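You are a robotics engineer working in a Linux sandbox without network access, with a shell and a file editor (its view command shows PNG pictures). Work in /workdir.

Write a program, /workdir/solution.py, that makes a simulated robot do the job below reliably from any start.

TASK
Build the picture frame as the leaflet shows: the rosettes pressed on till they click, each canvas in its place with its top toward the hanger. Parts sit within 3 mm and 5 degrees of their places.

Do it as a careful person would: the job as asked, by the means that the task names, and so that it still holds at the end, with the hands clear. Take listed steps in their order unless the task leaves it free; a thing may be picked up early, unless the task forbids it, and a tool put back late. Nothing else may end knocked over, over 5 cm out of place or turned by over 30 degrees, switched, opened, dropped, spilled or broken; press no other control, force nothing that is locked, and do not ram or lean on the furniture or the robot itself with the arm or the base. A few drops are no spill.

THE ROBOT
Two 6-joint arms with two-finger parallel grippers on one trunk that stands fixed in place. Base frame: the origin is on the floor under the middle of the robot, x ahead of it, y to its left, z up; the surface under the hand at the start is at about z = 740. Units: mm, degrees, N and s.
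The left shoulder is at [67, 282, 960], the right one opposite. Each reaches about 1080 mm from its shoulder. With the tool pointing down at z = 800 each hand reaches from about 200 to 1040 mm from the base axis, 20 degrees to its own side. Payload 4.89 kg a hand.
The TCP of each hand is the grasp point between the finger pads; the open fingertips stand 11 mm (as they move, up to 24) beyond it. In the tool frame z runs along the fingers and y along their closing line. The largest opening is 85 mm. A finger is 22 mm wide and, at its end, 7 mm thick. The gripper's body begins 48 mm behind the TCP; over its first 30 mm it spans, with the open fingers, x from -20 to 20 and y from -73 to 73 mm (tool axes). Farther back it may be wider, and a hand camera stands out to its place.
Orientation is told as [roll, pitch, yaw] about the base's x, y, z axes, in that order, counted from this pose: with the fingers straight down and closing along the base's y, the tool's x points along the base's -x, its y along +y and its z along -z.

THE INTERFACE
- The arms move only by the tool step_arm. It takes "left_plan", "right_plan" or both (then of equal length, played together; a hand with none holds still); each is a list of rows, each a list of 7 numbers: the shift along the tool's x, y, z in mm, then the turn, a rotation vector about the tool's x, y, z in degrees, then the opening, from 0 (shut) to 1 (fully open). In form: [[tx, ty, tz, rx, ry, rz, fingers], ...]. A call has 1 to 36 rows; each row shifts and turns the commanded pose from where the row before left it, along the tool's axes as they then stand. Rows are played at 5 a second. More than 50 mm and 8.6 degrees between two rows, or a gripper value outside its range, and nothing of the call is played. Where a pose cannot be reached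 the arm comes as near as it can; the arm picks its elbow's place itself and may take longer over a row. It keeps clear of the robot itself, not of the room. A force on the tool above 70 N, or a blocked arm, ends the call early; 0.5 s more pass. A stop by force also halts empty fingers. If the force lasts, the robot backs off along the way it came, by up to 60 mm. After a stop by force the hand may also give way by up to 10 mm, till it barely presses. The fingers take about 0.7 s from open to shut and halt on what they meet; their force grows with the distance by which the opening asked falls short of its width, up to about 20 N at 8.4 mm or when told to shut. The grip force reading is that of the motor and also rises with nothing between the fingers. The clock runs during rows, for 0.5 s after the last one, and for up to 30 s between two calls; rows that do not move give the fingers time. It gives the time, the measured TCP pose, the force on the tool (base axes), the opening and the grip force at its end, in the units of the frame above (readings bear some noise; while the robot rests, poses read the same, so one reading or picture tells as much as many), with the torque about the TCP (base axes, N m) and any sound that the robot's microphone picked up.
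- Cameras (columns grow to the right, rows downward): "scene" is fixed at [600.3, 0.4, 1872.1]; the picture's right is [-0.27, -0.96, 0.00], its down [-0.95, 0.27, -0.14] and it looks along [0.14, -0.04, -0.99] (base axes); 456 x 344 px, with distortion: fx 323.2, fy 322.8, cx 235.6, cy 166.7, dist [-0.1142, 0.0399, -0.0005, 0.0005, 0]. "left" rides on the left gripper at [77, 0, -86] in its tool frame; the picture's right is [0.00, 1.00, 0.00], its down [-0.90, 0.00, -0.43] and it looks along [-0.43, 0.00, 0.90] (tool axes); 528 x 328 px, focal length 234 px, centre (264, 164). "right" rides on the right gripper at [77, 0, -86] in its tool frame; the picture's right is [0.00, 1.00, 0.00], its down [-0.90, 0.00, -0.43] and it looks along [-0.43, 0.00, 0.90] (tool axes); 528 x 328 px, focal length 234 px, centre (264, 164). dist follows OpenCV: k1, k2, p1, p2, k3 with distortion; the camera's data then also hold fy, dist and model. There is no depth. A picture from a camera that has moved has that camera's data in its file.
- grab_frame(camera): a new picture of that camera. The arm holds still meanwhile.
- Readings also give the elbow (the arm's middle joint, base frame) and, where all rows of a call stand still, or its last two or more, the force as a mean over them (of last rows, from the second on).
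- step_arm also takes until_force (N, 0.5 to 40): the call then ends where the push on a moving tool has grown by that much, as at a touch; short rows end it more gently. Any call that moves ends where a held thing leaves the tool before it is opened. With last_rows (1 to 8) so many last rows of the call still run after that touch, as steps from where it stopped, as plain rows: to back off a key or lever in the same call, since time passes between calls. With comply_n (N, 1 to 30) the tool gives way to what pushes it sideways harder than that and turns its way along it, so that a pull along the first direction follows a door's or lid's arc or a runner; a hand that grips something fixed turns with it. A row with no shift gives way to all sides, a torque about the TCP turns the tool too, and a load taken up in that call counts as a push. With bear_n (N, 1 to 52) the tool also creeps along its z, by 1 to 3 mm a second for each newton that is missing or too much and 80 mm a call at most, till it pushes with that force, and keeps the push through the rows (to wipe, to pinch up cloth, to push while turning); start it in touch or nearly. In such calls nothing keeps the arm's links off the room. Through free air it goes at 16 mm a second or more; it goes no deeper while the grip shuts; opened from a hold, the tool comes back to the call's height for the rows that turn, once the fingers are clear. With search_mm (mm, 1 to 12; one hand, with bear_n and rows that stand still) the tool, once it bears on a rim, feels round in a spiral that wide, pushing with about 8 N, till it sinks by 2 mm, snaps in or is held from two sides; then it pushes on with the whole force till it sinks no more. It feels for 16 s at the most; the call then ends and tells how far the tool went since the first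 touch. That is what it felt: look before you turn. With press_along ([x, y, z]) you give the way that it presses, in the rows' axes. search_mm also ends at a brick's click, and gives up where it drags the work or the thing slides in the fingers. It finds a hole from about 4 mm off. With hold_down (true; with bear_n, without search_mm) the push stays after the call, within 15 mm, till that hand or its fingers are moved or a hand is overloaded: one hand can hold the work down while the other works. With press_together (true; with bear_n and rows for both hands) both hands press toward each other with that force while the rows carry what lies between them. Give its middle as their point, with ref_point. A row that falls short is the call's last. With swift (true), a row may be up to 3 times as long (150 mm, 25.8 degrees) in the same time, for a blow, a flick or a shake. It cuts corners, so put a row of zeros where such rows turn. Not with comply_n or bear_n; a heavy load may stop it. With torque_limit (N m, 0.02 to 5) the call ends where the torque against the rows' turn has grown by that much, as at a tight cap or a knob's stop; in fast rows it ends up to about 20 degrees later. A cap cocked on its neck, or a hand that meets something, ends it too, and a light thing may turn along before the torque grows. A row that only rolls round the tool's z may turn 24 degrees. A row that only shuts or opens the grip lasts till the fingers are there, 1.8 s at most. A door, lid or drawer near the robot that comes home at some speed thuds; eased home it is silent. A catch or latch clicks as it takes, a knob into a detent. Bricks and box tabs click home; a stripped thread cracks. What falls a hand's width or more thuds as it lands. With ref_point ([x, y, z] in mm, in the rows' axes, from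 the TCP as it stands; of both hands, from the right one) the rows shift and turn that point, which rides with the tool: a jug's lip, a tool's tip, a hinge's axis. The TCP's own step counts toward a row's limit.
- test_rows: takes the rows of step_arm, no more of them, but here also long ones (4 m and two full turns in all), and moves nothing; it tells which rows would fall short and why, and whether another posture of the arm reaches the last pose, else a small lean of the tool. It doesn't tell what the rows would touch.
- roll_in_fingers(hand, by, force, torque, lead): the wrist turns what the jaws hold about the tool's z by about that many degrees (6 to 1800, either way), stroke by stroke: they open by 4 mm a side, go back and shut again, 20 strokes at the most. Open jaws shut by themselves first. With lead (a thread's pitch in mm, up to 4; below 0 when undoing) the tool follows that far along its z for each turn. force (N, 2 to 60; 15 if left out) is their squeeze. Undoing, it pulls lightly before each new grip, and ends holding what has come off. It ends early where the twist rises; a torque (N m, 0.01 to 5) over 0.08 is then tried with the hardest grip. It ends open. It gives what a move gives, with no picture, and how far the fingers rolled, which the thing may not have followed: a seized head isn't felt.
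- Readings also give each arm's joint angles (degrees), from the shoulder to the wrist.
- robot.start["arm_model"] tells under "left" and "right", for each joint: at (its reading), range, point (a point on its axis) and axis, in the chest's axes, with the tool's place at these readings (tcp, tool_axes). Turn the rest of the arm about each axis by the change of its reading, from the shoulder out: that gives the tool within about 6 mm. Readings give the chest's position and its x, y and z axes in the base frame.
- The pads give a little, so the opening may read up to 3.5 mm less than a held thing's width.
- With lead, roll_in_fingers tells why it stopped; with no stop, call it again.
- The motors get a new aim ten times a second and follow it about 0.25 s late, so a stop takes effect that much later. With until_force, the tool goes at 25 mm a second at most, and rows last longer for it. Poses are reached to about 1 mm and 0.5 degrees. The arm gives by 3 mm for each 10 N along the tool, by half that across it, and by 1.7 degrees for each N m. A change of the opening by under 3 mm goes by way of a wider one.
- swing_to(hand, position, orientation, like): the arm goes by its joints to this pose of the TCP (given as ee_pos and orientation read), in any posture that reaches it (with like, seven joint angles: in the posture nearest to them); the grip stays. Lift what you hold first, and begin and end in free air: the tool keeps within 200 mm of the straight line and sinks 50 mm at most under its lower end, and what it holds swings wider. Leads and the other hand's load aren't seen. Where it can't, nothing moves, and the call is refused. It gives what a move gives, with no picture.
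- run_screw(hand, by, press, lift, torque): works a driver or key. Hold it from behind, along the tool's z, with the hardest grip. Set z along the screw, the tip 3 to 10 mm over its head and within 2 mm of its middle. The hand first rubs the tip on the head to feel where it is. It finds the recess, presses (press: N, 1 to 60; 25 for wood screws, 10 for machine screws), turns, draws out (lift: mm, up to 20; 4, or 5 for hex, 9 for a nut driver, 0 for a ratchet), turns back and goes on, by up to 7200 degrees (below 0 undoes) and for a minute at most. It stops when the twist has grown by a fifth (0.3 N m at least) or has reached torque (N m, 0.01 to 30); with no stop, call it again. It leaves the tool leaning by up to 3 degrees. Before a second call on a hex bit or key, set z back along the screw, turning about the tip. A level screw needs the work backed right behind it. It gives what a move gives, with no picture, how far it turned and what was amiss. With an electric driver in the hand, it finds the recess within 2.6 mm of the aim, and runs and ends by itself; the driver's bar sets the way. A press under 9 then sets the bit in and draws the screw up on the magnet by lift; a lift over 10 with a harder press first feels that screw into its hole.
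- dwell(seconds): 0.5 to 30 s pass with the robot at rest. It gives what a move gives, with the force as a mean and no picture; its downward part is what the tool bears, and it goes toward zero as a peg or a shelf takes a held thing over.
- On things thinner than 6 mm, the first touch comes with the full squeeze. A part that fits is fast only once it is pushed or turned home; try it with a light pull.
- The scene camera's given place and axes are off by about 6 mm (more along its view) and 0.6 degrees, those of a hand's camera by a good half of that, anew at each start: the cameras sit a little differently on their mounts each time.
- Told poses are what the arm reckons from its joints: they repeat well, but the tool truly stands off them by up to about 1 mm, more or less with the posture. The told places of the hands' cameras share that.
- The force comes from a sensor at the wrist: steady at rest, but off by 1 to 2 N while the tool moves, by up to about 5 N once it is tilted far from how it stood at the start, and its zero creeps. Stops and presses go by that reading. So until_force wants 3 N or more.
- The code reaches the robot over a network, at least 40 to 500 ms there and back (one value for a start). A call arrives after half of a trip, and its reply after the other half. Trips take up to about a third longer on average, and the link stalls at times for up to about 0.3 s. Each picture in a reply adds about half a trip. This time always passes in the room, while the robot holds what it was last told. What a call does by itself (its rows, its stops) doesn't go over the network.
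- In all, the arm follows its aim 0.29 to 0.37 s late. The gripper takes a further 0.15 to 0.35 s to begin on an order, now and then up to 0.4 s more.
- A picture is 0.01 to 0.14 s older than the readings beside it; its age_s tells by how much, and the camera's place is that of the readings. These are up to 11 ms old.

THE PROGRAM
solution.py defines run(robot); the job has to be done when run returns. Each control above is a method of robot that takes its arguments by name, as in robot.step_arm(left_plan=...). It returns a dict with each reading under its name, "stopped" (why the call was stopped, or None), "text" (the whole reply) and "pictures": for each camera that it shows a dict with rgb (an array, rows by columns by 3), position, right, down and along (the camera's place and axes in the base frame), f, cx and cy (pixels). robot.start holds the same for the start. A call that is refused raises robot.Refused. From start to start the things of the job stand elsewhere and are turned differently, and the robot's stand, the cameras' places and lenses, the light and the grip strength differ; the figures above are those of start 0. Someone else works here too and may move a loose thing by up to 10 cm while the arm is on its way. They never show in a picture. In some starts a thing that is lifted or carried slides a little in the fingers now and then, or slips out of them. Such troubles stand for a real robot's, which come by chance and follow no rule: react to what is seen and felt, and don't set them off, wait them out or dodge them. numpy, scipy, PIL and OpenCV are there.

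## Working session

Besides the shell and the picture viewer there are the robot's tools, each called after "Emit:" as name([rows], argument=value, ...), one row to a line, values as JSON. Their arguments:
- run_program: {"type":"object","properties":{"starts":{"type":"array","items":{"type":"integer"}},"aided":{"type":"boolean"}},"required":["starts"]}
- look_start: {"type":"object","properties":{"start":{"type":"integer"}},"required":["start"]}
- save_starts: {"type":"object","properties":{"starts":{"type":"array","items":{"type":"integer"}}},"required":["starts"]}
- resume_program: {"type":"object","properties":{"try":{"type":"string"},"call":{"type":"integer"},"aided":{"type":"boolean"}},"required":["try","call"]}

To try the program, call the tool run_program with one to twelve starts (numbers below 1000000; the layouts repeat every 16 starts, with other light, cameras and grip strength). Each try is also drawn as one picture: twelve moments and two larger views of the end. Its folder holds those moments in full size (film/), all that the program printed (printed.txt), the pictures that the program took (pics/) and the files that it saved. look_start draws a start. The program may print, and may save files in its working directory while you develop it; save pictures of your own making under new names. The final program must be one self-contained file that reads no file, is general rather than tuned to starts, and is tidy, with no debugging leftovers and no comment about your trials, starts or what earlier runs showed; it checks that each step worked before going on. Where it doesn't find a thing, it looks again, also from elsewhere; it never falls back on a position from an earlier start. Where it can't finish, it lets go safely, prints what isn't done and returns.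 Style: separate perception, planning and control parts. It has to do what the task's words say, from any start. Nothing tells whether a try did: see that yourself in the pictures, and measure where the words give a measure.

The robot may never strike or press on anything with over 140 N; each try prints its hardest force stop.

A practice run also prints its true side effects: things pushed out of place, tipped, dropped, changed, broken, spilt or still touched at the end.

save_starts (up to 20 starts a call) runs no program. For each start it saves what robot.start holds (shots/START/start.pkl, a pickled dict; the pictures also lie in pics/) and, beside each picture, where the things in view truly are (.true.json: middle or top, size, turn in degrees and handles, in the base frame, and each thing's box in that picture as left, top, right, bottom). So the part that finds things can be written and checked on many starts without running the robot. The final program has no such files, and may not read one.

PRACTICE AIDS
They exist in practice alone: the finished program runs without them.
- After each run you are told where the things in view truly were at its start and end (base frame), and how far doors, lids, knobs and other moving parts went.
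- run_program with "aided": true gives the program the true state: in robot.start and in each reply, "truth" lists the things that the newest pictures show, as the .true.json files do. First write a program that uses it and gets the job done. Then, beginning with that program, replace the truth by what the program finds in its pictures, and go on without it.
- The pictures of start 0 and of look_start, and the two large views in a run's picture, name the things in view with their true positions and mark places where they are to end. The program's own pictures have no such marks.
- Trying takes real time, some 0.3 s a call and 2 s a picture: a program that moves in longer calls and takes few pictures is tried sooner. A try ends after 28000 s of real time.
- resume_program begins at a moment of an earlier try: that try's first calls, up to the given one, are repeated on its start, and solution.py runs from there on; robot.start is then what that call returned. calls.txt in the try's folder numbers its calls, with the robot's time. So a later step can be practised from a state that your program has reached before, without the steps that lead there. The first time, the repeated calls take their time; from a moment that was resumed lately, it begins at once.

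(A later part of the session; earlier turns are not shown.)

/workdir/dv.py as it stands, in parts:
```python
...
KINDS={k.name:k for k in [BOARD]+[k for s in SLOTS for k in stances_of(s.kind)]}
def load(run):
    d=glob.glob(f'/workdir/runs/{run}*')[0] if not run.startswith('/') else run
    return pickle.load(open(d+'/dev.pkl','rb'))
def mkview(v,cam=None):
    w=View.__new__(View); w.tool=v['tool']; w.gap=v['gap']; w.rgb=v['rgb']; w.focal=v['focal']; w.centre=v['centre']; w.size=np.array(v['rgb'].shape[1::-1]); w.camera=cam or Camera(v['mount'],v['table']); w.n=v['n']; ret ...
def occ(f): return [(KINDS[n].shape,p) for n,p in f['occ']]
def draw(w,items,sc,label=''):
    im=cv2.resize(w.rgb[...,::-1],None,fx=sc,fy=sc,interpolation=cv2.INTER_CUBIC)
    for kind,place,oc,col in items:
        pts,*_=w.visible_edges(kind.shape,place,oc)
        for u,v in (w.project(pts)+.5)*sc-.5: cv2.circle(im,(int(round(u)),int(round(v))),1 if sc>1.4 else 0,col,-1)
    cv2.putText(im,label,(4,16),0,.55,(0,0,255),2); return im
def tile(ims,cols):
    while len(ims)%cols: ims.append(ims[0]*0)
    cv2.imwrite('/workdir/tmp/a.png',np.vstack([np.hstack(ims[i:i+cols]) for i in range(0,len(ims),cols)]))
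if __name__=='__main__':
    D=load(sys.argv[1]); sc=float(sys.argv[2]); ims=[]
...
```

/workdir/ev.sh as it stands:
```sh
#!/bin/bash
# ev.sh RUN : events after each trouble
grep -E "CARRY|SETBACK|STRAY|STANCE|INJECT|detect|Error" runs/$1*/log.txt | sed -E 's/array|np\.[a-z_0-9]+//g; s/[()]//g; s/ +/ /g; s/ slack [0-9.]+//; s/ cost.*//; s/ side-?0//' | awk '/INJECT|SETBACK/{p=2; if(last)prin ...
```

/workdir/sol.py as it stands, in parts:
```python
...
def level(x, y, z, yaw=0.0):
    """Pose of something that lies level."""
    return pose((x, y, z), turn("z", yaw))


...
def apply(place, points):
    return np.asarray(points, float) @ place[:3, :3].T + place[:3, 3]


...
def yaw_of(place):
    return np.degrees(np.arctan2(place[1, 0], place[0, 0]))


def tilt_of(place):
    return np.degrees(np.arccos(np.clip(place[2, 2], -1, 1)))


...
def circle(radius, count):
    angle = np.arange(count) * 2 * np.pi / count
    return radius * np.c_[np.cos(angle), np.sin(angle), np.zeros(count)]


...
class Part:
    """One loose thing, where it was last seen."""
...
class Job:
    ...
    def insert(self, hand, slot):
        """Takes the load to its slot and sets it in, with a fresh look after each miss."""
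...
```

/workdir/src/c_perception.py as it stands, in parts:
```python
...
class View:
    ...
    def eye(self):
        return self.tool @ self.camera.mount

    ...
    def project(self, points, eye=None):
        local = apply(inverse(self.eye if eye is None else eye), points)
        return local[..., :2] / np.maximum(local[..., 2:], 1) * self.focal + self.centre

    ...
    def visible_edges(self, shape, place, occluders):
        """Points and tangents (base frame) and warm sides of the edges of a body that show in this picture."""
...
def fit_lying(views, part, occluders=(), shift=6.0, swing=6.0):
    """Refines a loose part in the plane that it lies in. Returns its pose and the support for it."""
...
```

View /workdir/tmp/a.png

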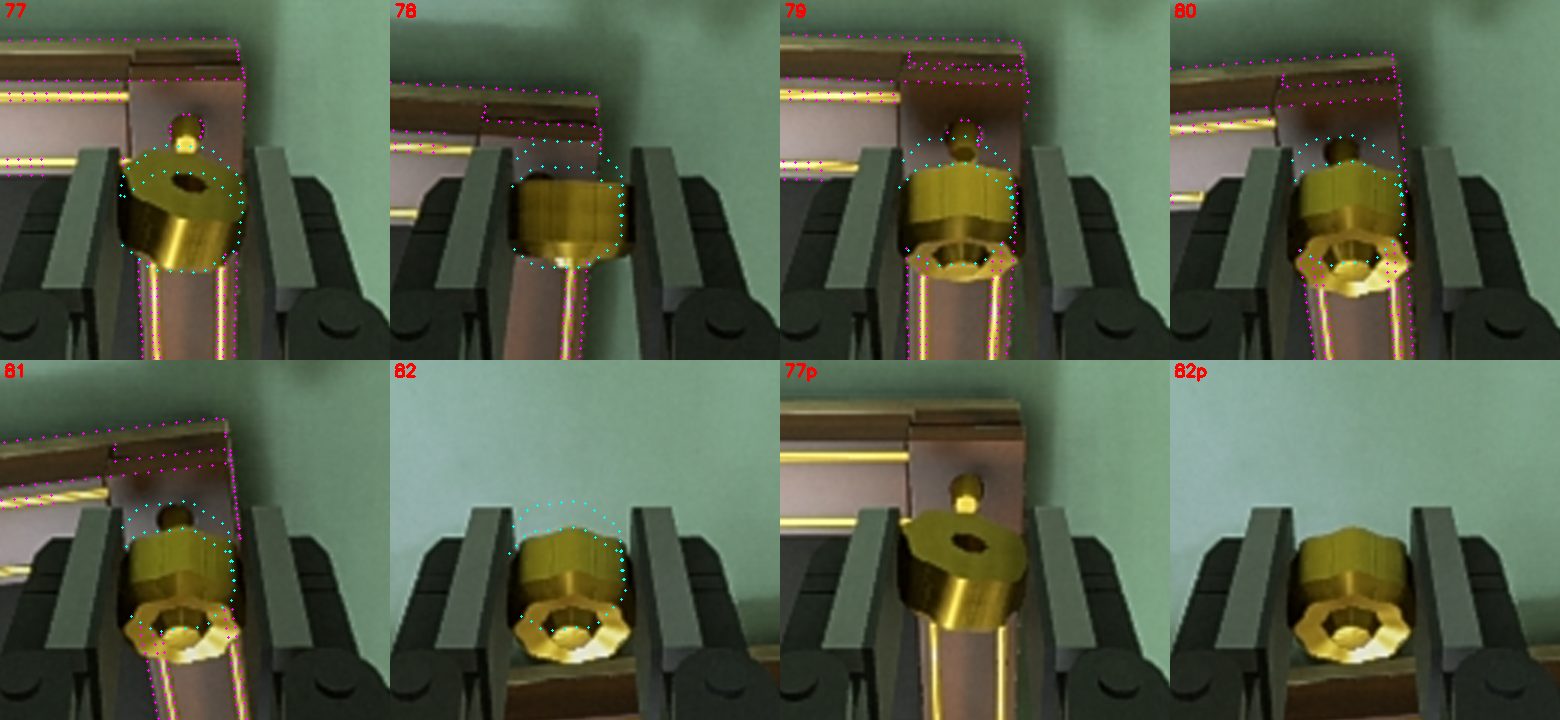

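```bash
cd /workdir && ./ev.sh 016_start59 | head -30; python3 - <<'E'
from dv import *
for r in sorted(glob.glob('runs/016_start*')):
    D=load(r[5:])
    for s in D['stances'] or []:
        print(r[5:], s['views'], s['kind'], '->', s['result'][0], s['result'][1][:3,3].round(1), round(tilt_of(s['result'][1])), round(s['result'][2],2))
E
```

```text
[105] CARRY short rail [ 974.38 -256.51] right x-16 yaw180 lean22 w23 -> left rail
[113] INJECT short rail part level [682. 281.]
[114] SETBACK the short rail has left the fingers
[116] detect []
[118] detect []
[120] detect []
[120] STANCE short rail z17.6 tilt 0 0.67
[120] STRAY short rail [41, 42, 43] ['short rail', [682.5 , 270.81, 757.61], 157, 'tilt', 0, 0.67]
[127] STANCE short rail z18.1 tilt 1 0.84
[127] CARRY short rail [681.26 271.16] left x0 yaw0 lean0 w23 -> left rail
[143] CARRY rosette [ 772.29 -267.65] right x0 yaw0 lean0 w22 -> bottom right rosette
[190] CARRY rosette [ 664.87 -307.57] left x1 yaw0 lean-7 w22 -> top left rosette
[198] INJECT rosette frame tilted [774. 187.]
[199] SETBACK the rosette has left the fingers
[201] detect ['rosette', [864.0, 290.0], -12, 0.82]
[207] STANCE rosette on its back z0.0 tilt 0 0.82
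[207] CARRY rosette on its back [858.3 288.33] left x-4 yaw180 lean-22 w22 -> turn over
[225] STANCE rosette z0.0 tilt 0 0.47
[225] STANCE rosette z0.0 tilt 0 0.46
[225] STRAY rosette [72, 73, 74] ['rosette', [817.97, 312.83, 740. ], 6, 'tilt', 0, 0.46]
[225] CARRY rosette [817.94 312.87] left x0 yaw0 lean0 w22 -> top left rosette
[265] SETBACK the top left rosette does not go in
[274] detect []
[280] STANCE rosette z0.0 tilt 0 0.92
[280] CARRY rosette [823.55 261.47] left x0 yaw0 lean0 w22 -> top left rosette
[294] CARRY long divider [1019.2 333.39] left x3 yaw1 lean-15 side-10 w8 -> 'spot', [960., 240.], -30
[313] STANCE long divider z0.0 tilt 0 0.86
[313] CARRY long divider [958.98 240.38] left x-19 yaw180 lean7 w8 -> long divider
[336] CARRY short divider [ 888.36 -380.39] right x-21 yaw180 lean0 w8 -> right short divider
[347] INJECT short divider frame tilted [778. -49.]
016_start48 [26, 27, 28] long rail -> long rail on its side [844.7  11.2 740. ] 0 0.58
016_start48 [29, 30, 31] long rail on its side -> long rail [843.9   9.3 740. ] 0 0.31
016_start48 [29, 30, 31] long rail -> long rail on its back [841.3   5.7 740. ] 0 0.43
016_start48 [40, 41, 42] long rail -> long rail [851.8 -30.5 749.6] 7 0.76
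016_start48 [43, 44, 45] long rail -> long rail [740.4 -40.4 740. ] 0 0.89
016_start48 [46, 47, 48] long rail -> long rail [852.3 -30.8 750. ] 8 0.79
016_start48 [76, 77, 78] rosette -> rosette [ 820.8 -417.7  740. ] 0 0.82
016_start49 [37, 38, 39] short rail -> short rail [ 937.7 -332.1  740. ] 0 0.9
016_start49 [43, 44, 45] short rail -> short rail [ 869. -217.  740.] 0 0.95
016_start49 [53, 54, 55] short rail -> short rail on its side [ 938.7 -341.3  740. ] 0 0.82
016_start49 [56, 57, 58] short rail on its side -> short rail on its side [ 938.6 -341.4  740. ] 0 0.85
016_start49 [62, 63, 64] short rail -> short rail [680.4 -19.8 740. ] 0 0.89
016_start49 [80, 81, 82] rosette -> rosette on its back [914.3  -2.6 740. ] 0 0.95
016_start49 [83, 84, 85] rosette on its back -> rosette [916.6  -2.3 740. ] 0 0.61
016_start49 [83, 84, 85] rosette -> rosette [912.6   6.3 762.9] 2 0.7
016_start49 [93, 94, 95] rosette -> rosette [ 919.8 -201.8  740. ] 0 0.86
016_start49 [107, 108, 109] short divider -> short divider [1078.7  -74.2  740. ] 0 0.28
016_start49 [118, 119, 120] short divider -> short divider on its back [1044.9  -45.   740. ] 0 0.24
016_start49 [134, 135, 136] short divider -> short divider on its side [1044.3  -29.3  740. ] 0 0.22
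016_start49 [145, 146, 147] short divider -> short divider on its back [1047.7  -36.6  740. ] 0 0.28
016_start49 [156, 157, 158] short divider -> short divider on its back [1046.8  -43.8  740. ] 0 0.39
016_start49 [] short divider on its back -> short divider [1046.8  -43.8  740. ] 0 0.0
016_start50 [32, 33, 34] long rail -> long rail [694.3 139.8 740. ] 0 0.79
016_start50 [38, 39, 40] long rail -> long rail [692.6 137.7 740. ] 0 0.81
016_start50 [43, 44, 45] long rail -> long rail [816.9 118.1 757.2] 8 0.79
016_start50 [46, 47, 48] long rail -> long rail [816.9 118.1 756.7] 8 0.74
016_start50 [79, 80, 81] rosette -> rosette [ 794.9 -232.8  740. ] 0 0.91
016_start50 [89, 90, 91] long divider -> long divider [939.9 320.  740. ] 0 0.9
016_start50 [94, 95, 96] long divider -> long divider on its side [833.5 110.3 757.8] 5 0.87
016_start50 [97, 98, 99] long divider on its side -> long divider on its side [833.5 110.6 757.1] 5 0.83
016_start50 [103, 104, 105] long divider -> long divider [659.7 -80.1 740. ] 0 0.84
016_start50 [123, 124, 125] hill canvas -> hill canvas [815.8   4.1 762. ] 2 0.69
016_start50 [126, 127, 128] hill canvas -> hill canvas [815.7   3.9 761.7] 1 0.82
016_start51 [26, 27, 28] long rail -> long rail [720.3 -30.1 740. ] 0 0.79
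016_start51 [41, 42, 43] short rail -> short rail [789.8  36.9 761.5] 13 0.48
016_start51 [44, 45, 46] rosette -> rosette [ 685.6 -213.6  740. ] 0 0.95
016_start51 [47, 48, 49] short rail -> short rail [789.7  37.8 761.3] 12 0.71
016_start51 [69, 70, 71] poppy canvas -> poppy canvas [814.9 214.3 740. ] 0 0.88
016_start51 [72] long divider -> long divider [1003.    21.3  740. ] 0 0.78
016_start51 [73, 74, 75] rosette -> rosette [ 685.5 -213.6  740. ] 0 0.96
016_start51 [] rosette -> rosette [1134.6    1.9  740. ] 0 0.0
016_start52 [42, 43, 44] short rail -> short rail [ 899.6 -360.1  740. ] 0 0.85
016_start52 [48, 49, 50] short rail -> short rail [ 704.6 -345.3  740. ] 0 0.96
016_start52 [67, 68, 69] rosette -> rosette [ 974.4 -513.4  740. ] 0 0.75
016_start52 [78, 79, 80] rosette -> rosette [ 974.6 -513.5  740. ] 0 0.76
016_start52 [81, 82, 83] rosette -> rosette on its back [ 863.  -412.4  740. ] 0 0.89
016_start52 [86, 87, 88] rosette on its back -> rosette on its side [ 825.6 -441.3  740. ] 0 0.12
016_start52 [86, 87, 88] rosette -> rosette on its back [ 811.1 -454.2  740. ] 0 0.89
016_start52 [91, 92, 93] rosette on its back -> rosette [ 817.2 -427.8  740. ] 0 0.4
016_start52 [91, 92, 93] rosette -> rosette [ 818. -428.  740.] 0 0.44
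016_start52 [96, 97, 98] rosette -> rosette [ 974.7 -513.4  740. ] 0 0.81
016_start52 [107, 108, 109] rosette -> rosette [ 974.5 -513.8  740. ] 0 0.76
016_start52 [110, 111, 112] rosette -> rosette [ 817.4 -428.4  740. ] 0 0.44
016_start52 [110, 111, 112] rosette -> rosette on its side [ 818.7 -432.8  740. ] 0 0.43
016_start52 [115, 116, 117] rosette -> rosette [ 974.8 -513.4  740. ] 0 0.78
016_start52 [126, 127, 128] rosette -> rosette [ 974.4 -513.4  740. ] 0 0.67
016_start52 [129, 130, 131] rosette -> rosette on its side [ 819.  -429.4  740. ] 0 0.54
016_start52 [129, 130, 131] rosette -> rosette on its side [ 819.  -429.4  740. ] 0 0.54
016_start52 [134, 135, 136] rosette -> rosette [ 974.8 -513.1  740. ] 0 0.71
016_start52 [145, 146, 147] rosette -> rosette [ 974.5 -513.5  740. ] 0 0.69
016_start52 [148, 149, 150] rosette -> rosette [ 817.6 -428.   740. ] 0 0.44
016_start52 [148, 149, 150] rosette -> rosette [ 817.7 -428.2  740. ] 0 0.46
016_start52 [154, 155, 156] rosette -> rosette [ 974.6 -513.5  740. ] 0 0.72
016_start54 [26, 27, 28] long rail -> long rail on its side [895.1 355.3 740. ] 0 0.6
016_start54 [29, 30, 31] long rail on its side -> long rail on its side [894.7 355.2 740. ] 0 0.6
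016_start54 [29, 30, 31] long rail -> long rail on its side [894.7 355.2 740. ] 0 0.59
016_start54 [34, 35, 36] long rail -> long rail on its side [894.8 355.3 740. ] 0 0.51
016_start54 [37, 38, 39] long rail on its side -> long rail on its side [894.8 355.2 740. ] 0 0.58
016_start54 [37, 38, 39] long rail -> long rail on its side [894.8 355.2 740. ] 0 0.58
016_start54 [42, 43, 44] long rail -> long rail on its side [894.6 355.4 740. ] 0 0.58
016_start54 [45, 46, 47] long rail on its side -> long rail on its side [894.9 355.3 740. ] 0 0.61
016_start54 [45, 46, 47] long rail -> long rail on its back [905.2 372.3 740. ] 0 0.23
016_start54 [50, 51, 52] long rail -> long rail on its side [894.8 355.3 740. ] 0 0.52
016_start54 [53, 54, 55] harbour canvas -> harbour canvas [939.8 286.5 740. ] 0 0.72
016_start54 [56, 57, 58] long rail on its side -> long rail on its side [894.9 355.3 740. ] 0 0.58
016_start54 [56, 57, 58] long rail -> long rail on its side [894.9 355.3 740. ] 0 0.58
016_start54 [61, 62, 63] long rail -> long rail [907.8 361.4 740. ] 0 0.15
016_start54 [72, 73, 74] long rail -> long rail on its side [900.1 350.8 740. ] 0 0.6
016_start54 [72, 73, 74] long rail -> long rail on its side [900.1 350.8 740. ] 0 0.6
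016_start54 [77, 78, 79] long rail -> long rail on its side [899.7 350.8 740. ] 0 0.59
016_start54 [80, 81, 82] long rail on its side -> long rail on its side [899.9 350.6 740. ] 0 0.61
016_start54 [80, 81, 82] long rail -> long rail on its side [899.9 350.6 740. ] 0 0.61
016_start54 [85, 86, 87] long rail -> long rail on its side [899.8 350.7 740. ] 0 0.55
016_start54 [88, 89, 90] long rail on its side -> long rail on its side [899.8 350.7 740. ] 0 0.63
016_start54 [88, 89, 90] long rail -> long rail on its side [899.8 350.7 740. ] 0 0.63
016_start54 [94, 95, 96] long rail -> long rail [ 780.4 -319.6  740. ] 0 0.86
016_start54 [119, 120, 121] rosette -> rosette on its side [847.5 -39.3 748.3] 9 0.48
016_start54 [122, 123, 124] rosette on its side -> rosette [851.3 -38.2 750.2] 3 0.66
016_start54 [153, 154, 155] short divider -> short divider on its side [830.9  13.1 760.3] 1 0.75
016_start54 [156, 157, 158] short divider on its side -> short divider on its side [831.   13.  761.3] 2 0.79
016_start54 [162, 163, 164] short divider -> short divider [680.6  19.8 740. ] 0 0.64
016_start54 [162, 163, 164] short divider -> short divider [680.6  19.8 740. ] 0 0.64
016_start54 [177, 178, 179] harbour canvas -> harbour canvas [716.8 392.6 758. ] 1 0.72
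016_start54 [180, 181, 182] harbour canvas -> harbour canvas [716.8 392.5 757.6] 1 0.79
016_start54 [206, 207, 208] palm canvas -> palm canvas [940.5 240.1 740. ] 0 0.91
016_start55 [31, 32, 33] long rail -> long rail [880.  -30.5 740. ] 0 0.55
016_start55 [34, 35, 36] long rail -> long rail [879.5 -31.4 740. ] 0 0.41
016_start55 [34, 35, 36] long rail -> long rail on its side [880.5 -35.  740. ] 0 0.47
016_start55 [45, 46, 47] long rail -> long rail [892.2 -51.5 751.4] 0 0.75
016_start55 [48, 49, 50] long rail -> long rail [892.4 -51.5 750.9] 0 0.81
016_start55 [64, 65, 66] short rail -> short rail [ 720.  -100.1  740. ] 0 0.92
016_start55 [75, 76, 77] rosette -> rosette [ 700.9 -377.8  740. ] 0 0.9
016_start55 [97, 98, 99] long divider -> long divider [720.5 -40.1 740. ] 0 0.84
016_start55 [107, 108, 109] short divider -> short divider [ 817.4 -137.   762.1] 1 0.86
016_start55 [110, 111, 112] short divider -> short divider [ 817.5 -136.9  762. ] 0 0.84
016_start55 [133, 134, 135] hill canvas -> hill canvas [851.4 419.8 740. ] 0 0.6
016_start55 [133, 134, 135] hill canvas -> hill canvas [851.4 419.8 740. ] 0 0.6
016_start55 [136, 137, 138] harbour canvas -> harbour canvas [834.2 440.7 740. ] 0 0.51
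016_start55 [136, 137, 138] harbour canvas -> harbour canvas [834.4 440.6 758.1] 0 0.88
016_start55 [162, 163, 164] poppy canvas -> poppy canvas [804.4 141.2 740. ] 0 0.59
016_start55 [162, 163, 164] poppy canvas -> poppy canvas [804.4 141.2 740. ] 0 0.59
016_start56 [45, 46, 47] short rail -> short rail [707.6  99.5 740. ] 0 0.9
016_start56 [60, 61, 62] rosette -> rosette [714.3 -10.9 740. ] 0 0.9
016_start56 [78, 79, 80] long divider -> long divider [ 960.2 -260.3  740. ] 0 0.83
016_start56 [83, 84, 85] long divider -> long divider on its side [ 762.2 -173.   761.9] 2 0.76
016_start56 [86, 87, 88] long divider on its side -> long divider on its side [ 762.2 -173.   761.6] 0 0.84
016_start56 [92, 93, 94] long divider -> long divider [ 678.5 -159.8  740. ] 0 0.82
016_start56 [137, 138, 139] sunflower canvas -> sunflower canvas [778.5 -28.2 766.1] 17 0.83
016_start56 [140, 141, 142] sunflower canvas -> sunflower canvas [778.5 -28.1 766. ] 17 0.86
016_start58 [32, 33, 34] long rail -> long rail on its back [711.  212.3 742.6] 12 0.42
016_start58 [32, 33, 34] long rail -> long rail [707.8 213.9 757.8] 1 0.83
016_start58 [52, 53, 54] rosette -> rosette on its back [879.3  37.5 753. ] 40 0.86
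016_start58 [55, 56, 57] rosette on its back -> rosette on its back [876.2  37.1 751.6] 24 0.9
016_start58 [61, 62, 63] rosette -> rosette [ 776.  -187.7  740. ] 0 0.82
016_start58 [86, 87, 88] rosette -> rosette on its back [ 794.2 -126.5  740. ] 0 0.61
016_start58 [99, 100, 101] rosette -> rosette on its back [ 798.9 -126.1  740. ] 0 0.6
016_start58 [112, 113, 114] rosette -> rosette on its side [ 796.1 -126.7  740. ] 0 0.58
016_start58 [125, 126, 127] rosette -> rosette [ 794.8 -130.8  740. ] 0 0.46
016_start58 [138, 139, 140] rosette -> rosette [ 794.5 -130.2  740. ] 0 0.62
016_start58 [151, 152, 153] rosette -> rosette on its back [ 795.9 -126.3  740. ] 0 0.66
016_start58 [164, 165, 166] rosette -> rosette [ 794.2 -130.1  740. ] 0 0.55
016_start58 [177, 178, 179] rosette -> rosette [ 794.3 -130.5  740. ] 0 0.6
016_start58 [177, 178, 179] rosette -> rosette on its side [ 797.9 -114.7  743.8] 0 0.76
016_start58 [190, 191, 192] rosette -> rosette [ 794.5 -131.   740. ] 0 0.59
016_start58 [190, 191, 192] rosette -> rosette on its back [ 794.9 -106.3  746. ] 1 0.71
016_start58 [203, 204, 205] rosette -> rosette on its side [ 796.8 -134.7  740. ] 0 0.5
016_start58 [214, 215, 216] rosette -> rosette on its back [873.5  41.9 750.9] 14 0.84
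016_start58 [217, 218, 219] rosette on its back -> rosette on its back [873.6  38.8 750.4] 7 0.85
016_start58 [230, 231, 232] rosette -> rosette on its side [ 796.8 -134.7  740. ] 0 0.39
016_start58 [241, 242, 243] rosette -> rosette on its back [878.7  38.1 752.8] 38 0.84
016_start58 [244, 245, 246] rosette on its back -> rosette on its back [875.9  37.4 751.6] 24 0.88
016_start58 [257, 258, 259] rosette -> rosette on its back [ 798.5 -125.8  740. ] 0 0.73
016_start59 [41, 42, 43] short rail -> short rail [682.5 270.8 757.6] 0 0.67
016_start59 [44, 45, 46] short rail -> short rail [681.3 271.2 758.1] 1 0.84
016_start59 [67, 68, 69] rosette -> rosette on its back [858.3 288.3 740. ] 0 0.82
016_start59 [72, 73, 74] rosette on its back -> rosette [817.9 312.9 740. ] 0 0.47
016_start59 [72, 73, 74] rosette -> rosette [818.  312.8 740. ] 0 0.46
016_start59 [84, 85, 86] rosette -> rosette [823.5 261.5 740. ] 0 0.92
016_start59 [94, 95, 96] long divider -> long divider [959.  240.4 740. ] 0 0.86
016_start59 [104, 105, 106] short divider -> short divider [771.9 -45.2 761.8] 16 0.77
016_start59 [107, 108, 109] short divider -> short divider [772.2 -45.4 761.8] 17 0.85
016_start59 [132, 133, 134] cat canvas -> cat canvas [810.7 -19.5 761.6] 2 0.69
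016_start59 [135, 136, 137] cat canvas -> cat canvas [811.2 -20.5 761.5] 1 0.78
```

```bash
cd /workdir && cat > tmp/rv.py <<'E'
"""rv.py cols RUN:view,.. : big plain crops round the stance result"""
import sys; sys.path.insert(0,'/workdir')
from dv import *
def crop2(w,c,items,label,size=250,mm=50):
    span=np.linalg.norm(c-w.eye[:3,3]); sc=size/(mm*w.focal/span); u,v=w.project(c)
    M=np.array([[sc,0,size/2-sc*u],[0,sc,size/2-sc*v]]); im=cv2.warpAffine(w.rgb[...,::-1],M,(size,size),flags=cv2.INTER_CUBIC)
    for kind,place,oc,col in items:
        pts,*_=w.visible_edges(kind.shape,place,oc)
        for a,b in w.project(pts)@M[:,:2].T+M[:,2]: cv2.circle(im,(int(round(a)),int(round(b))),1,col,-1)
    cv2.putText(im,label,(4,16),0,.5,(0,0,255),1); return im
if __name__=='__main__':
    ims=[]
    for a in sys.argv[2:]:
        run,ix=a.split(':'); D=load(run)
        for n in ix.split(','):
            s=[s for s in D['stances'] if int(n) in s['views']][0]; k,p,sc=s['result']
            ims+=[crop2(mkview(D['views'][m]),apply(p,(0,0,8)),[(KINDS[k],p,occ(s),(255,0,255))],f'{run[-2:]}/{m} {k[-8:]} {sc:.2f}') for m in s['views']]
    tile(ims,int(sys.argv[1]))
E
python3 tmp/rv.py 6 016_start59:67,72,84 016_start52:81,91,129 016_start58:55,217 016_start54:119,122
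```

```text
(no output)
```

View /workdir/tmp/a.png

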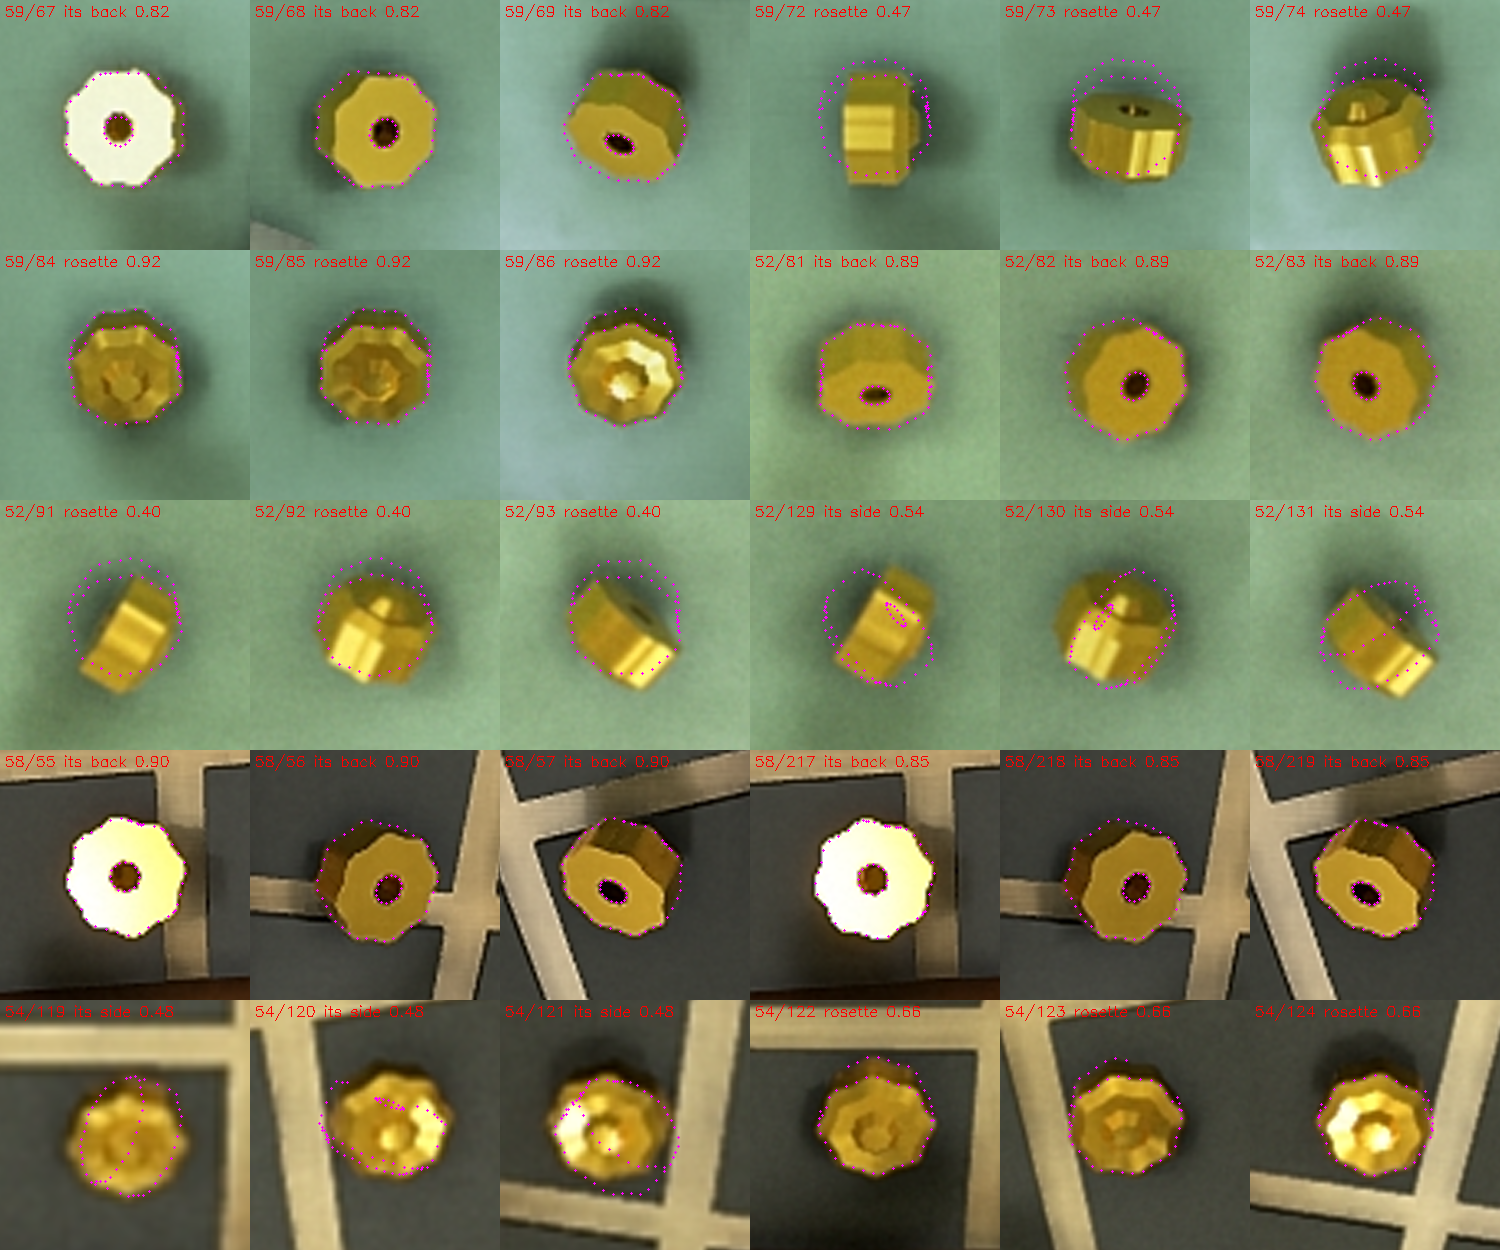

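```bash
cd /workdir && cat > tmp/t6.py <<'E'
import sys; sys.path.insert(0,'/workdir'); sys.path.insert(0,'/workdir/tmp')
from rv import *
np.set_printoptions(precision=2,suppress=True,linewidth=200)
ims=[]
for run,n in (('016_start59',72),('016_start52',91)):
    D=load(run); s=[s for s in D['stances'] if n in s['views']][-1]
    views=[mkview(D['views'][m]) for m in s['views']]; kind=KINDS['rosette on its side']; p=s['result'][1]
    fits=[]
    for yaw in range(0,360,45):
        pl,sup=fit_lying(views,Part(kind,level(*p[:2,3],740,yaw)),occ(s),7,24); fits.append((sup,yaw,pl)); print(yaw,round(sup,2),pl[:3,3],round(yaw_of(pl)))
    fits.sort(key=lambda f:-f[0])
    for sup,yaw,pl in fits[:2]:
        ims+=[crop2(v,apply(p,(0,0,8)),[(kind,pl,[],(255,0,255))],f'{yaw} {sup:.2f}',size=260,mm=40) for v in views]
tile(ims,6)
E
python3 tmp/t6.py
```

```text
0 0.38 [814.52 317.44 740.  ] -3
45 0.42 [818.38 314.71 740.  ] 57
90 0.62 [817.41 313.44 740.  ] 91
135 0.36 [816.53 312.82 740.  ] 124
180 0.35 [813.73 317.45 740.  ] 171
225 0.34 [817.63 314.27 740.  ] -133
270 0.33 [817.48 311.1  740.  ] -94
315 0.4 [818.14 311.26 740.  ] -57
0 0.31 [ 818.01 -427.76  740.  ] 20
45 0.5 [ 817.7  -425.95  740.  ] 65
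90 0.49 [ 817.6  -425.85  740.  ] 67
135 0.44 [ 817.51 -430.6   740.  ] 131
180 0.28 [ 815.42 -427.9   740.  ] -170
225 0.43 [ 815.97 -429.06  740.  ] -134
270 0.28 [ 817.72 -428.91  740.  ] -100
315 0.4 [ 820.07 -428.27  740.  ] -49
```

View /workdir/tmp/a.png

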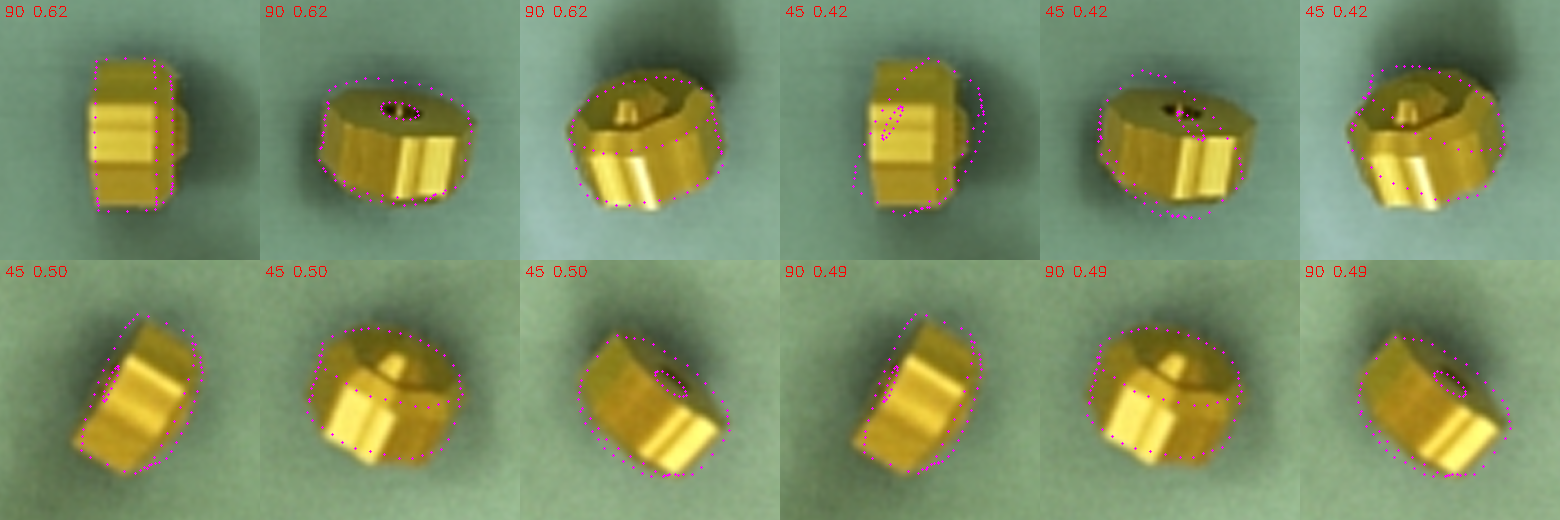

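```bash
cd /workdir && python3 - <<'E'
from dv import *
ims=[]
for run,h,ns in (('016_start51','right',None),('016_start56','left',None)):
    D=load(run); vs=[v for v in D['views'] if v['hand']==h]; print(run,vs[-1]['table'],[v['n'] for v in vs])
    pick=[vs[1],vs[3],vs[len(vs)//2],vs[-3]]
    ims+=[draw(mkview(v),[],0.75,str(v['n'])) for v in pick]
tile(ims,4)
E
./ev.sh 016_start51 | head -40; grep -n presence runs/016_start5[16]/log.txt | head -30; grep -h "^\[[0-9]*\] detect" runs/016_start5[16]/log.txt | cut -c1-900 | head -4
```

```text
016_start51 [253.10419 254.22897 214.88916] [4, 5, 6, 7, 8, 9, 10, 11, 12, 13, 14, 15, 26, 27, 28, 39, 40, 41, 42, 43, 44, 45, 46, 55, 56, 57, 58, 59, 60, 61, 62, 63, 64, 65, 66, 67, 68, 73, 74, 75]
016_start56 [218.95207 254.26776 213.14581] [0, 1, 2, 3, 16, 17, 18, 19, 20, 21, 22, 23, 24, 25, 26, 27, 28, 29, 30, 31, 45, 46, 47, 48, 49, 50, 51, 52, 63, 64, 65, 66, 91, 95, 96, 97, 98, 99, 115, 116, 117, 118, 119, 125, 126, 127, 128, 129, 130, 131, 132, 133, 134]
[51] CARRY long rail [728.16 -1.13] left x-50 yaw0 lean0 w23 -> bottom rail
[53] SETBACK the long rail is not where it was
[55] detect ['long rail', [721.0, -30.0], 87, 0.76]
[62] STANCE long rail z0.0 tilt 0 0.79
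[62] CARRY long rail [662.98 -31.31] left x-50 yaw0 lean0 w23 -> bottom rail
[80] CARRY long rail [720.27 -30.1 ] left x-48 yaw0 lean-15 w23 -> top rail
[96] CARRY short rail [ 917.92 -283.44] right x0 yaw0 lean0 w23 -> right rail
[105] INJECT short rail frame level [791. 38.]
[106] SETBACK the short rail has left the fingers
[108] detect ['rosette', [686.0, -214.0], -3, 0.74]
[110] detect ['rosette', [686.0, -214.0], -6, 0.72]
[112] detect ['rosette', [686.0, -214.0], -6, 0.72]
[112] STANCE short rail z21.5 tilt 13 0.48
[112] STRAY short rail [41, 42, 43] ['short rail', [789.82, 36.91, 761.54], 161, 'tilt', 13, 0.48]
[118] STANCE rosette z0.0 tilt 0 0.95
[125] STANCE short rail z21.3 tilt 12 0.71
[125] CARRY short rail [789.65 37.77] left x0 yaw0 lean0 w23 -> left rail
[143] CARRY short rail [ 963.46 -204.19] right x1 yaw0 lean-7 w23 -> right rail
[177] CARRY rosette [ 917.92 -427.53] right x0 yaw0 lean0 w22 -> top right rosette
[185] INJECT rosette frame tilted [860. 52.]
[186] SETBACK the rosette has left the fingers
[188] detect ['rosette', [687.0, -207.0], -8, 0.64]
[190] detect ['long divider', [1003.0, 21.0], 89, 0.57, 'rosette', [687.0, -207.0], -8, 0.64]
[192] detect ['poppy canvas', [815.0, 214.0], 88, 0.85, 'long divider', [1003.0, 21.0], 89, 0.59, 'rosette', [687.0, -207.0], -8, 0.64, 'rosette', [1135.0, 2.0], 15, 0.52
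[199] STANCE poppy canvas z0.0 tilt 0 0.88
[201] STANCE long divider z0.0 tilt 0 0.78
[209] STANCE rosette z0.0 tilt 0 0.96
[210] STANCE rosette z0.0 tilt 0 0.00
ValueError: need at least one to concatenate
runs/016_start51/log.txt:121:[55]    presence long divider 0.15
runs/016_start51/log.txt:122:[55]    presence short divider 0.12
runs/016_start51/log.txt:182:[80]    presence long rail 0.07
runs/016_start51/log.txt:234:[108]    presence palm canvas -0.01
runs/016_start51/log.txt:235:[108]    presence poppy canvas -0.05
runs/016_start51/log.txt:236:[108]    presence long divider -0.48
runs/016_start51/log.txt:237:[108]    presence rosette -0.02
runs/016_start51/log.txt:238:[108]    presence rosette -0.26
runs/016_start51/log.txt:248:[110]    presence palm canvas -0.03
runs/016_start51/log.txt:249:[110]    presence poppy canvas -0.05
runs/016_start51/log.txt:250:[110]    presence rosette -0.07
runs/016_start51/log.txt:251:[110]    presence rosette -0.31
runs/016_start51/log.txt:261:[112]    presence palm canvas -0.06
runs/016_start51/log.txt:262:[112]    presence poppy canvas -0.06
runs/016_start51/log.txt:263:[112]    presence rosette -0.07
runs/016_start51/log.txt:264:[112]    presence rosette -0.30
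runs/016_start51/log.txt:431:[162]    presence short rail 0.10
runs/016_start51/log.txt:475:[188]    presence palm canvas -0.07
runs/016_start51/log.txt:476:[188]    presence poppy canvas -0.05
runs/016_start51/log.txt:477:[188]    presence short divider -0.43
runs/016_start51/log.txt:478:[188]    presence rosette -0.19
runs/016_start51/log.txt:486:[190]    presence palm canvas -0.09
runs/016_start51/log.txt:487:[190]    presence poppy canvas -0.05
runs/016_start51/log.txt:488:[190]    presence rosette -0.19
runs/016_start51/log.txt:498:[192]    presence palm canvas -0.09
runs/016_start51/log.txt:499:[192]    presence poppy canvas -0.10
runs/016_start51/log.txt:500:[192]    presence long divider -0.45
runs/016_start51/log.txt:501:[192]    presence rosette -0.19
runs/016_start51/log.txt:644:    if presence(surprises, kind, place) < 0.05:
runs/016_start51/log.txt:648:  File "solution.py", line 1149, in presence
[18] detect [('board', [846.0, 2.0], 90, 0.79)]
[51] detect [('long rail', [663.0, -31.0], 91, 0.83), ('long rail', [728.0, -1.0], 87, 0.77), ('short rail', [963.0, -204.0], 1, 0.81), ('short rail', [918.0, -283.0], 162, 0.78), ('hill canvas', [940.0, 282.0], 121, 0.89), ('palm canvas', [713.0, 197.0], 105, 0.91), ('sunflower canvas', [706.0, 358.0], -96, 0.89), ('harbour canvas', [906.0, 190.0], -16, 0.88), ('cat canvas', [803.0, 421.0], 26, 0.89), ('poppy canvas', [815.0, 214.0], 88, 0.86), ('long divider', [1003.0, 21.0], 89, 0.65), ('short divider', [1028.0, -372.0], 1, 0.61), ('short divider', [702.0, -369.0], 158, 0.56), ('rosette', [918.0, -428.0], 0, 0.76), ('rosette', [809.0, -229.0], -22, 0.71), ('rosette', [675.0, -459.0], 10, 0.69), ('rosette', [686.0, -214.0], -5, 0.68)]
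[55] detect [('long rail', [721.0, -30.0], 87, 0.76)]
[108] detect [('rosette', [686.0, -214.0], -3, 0.74)]
```

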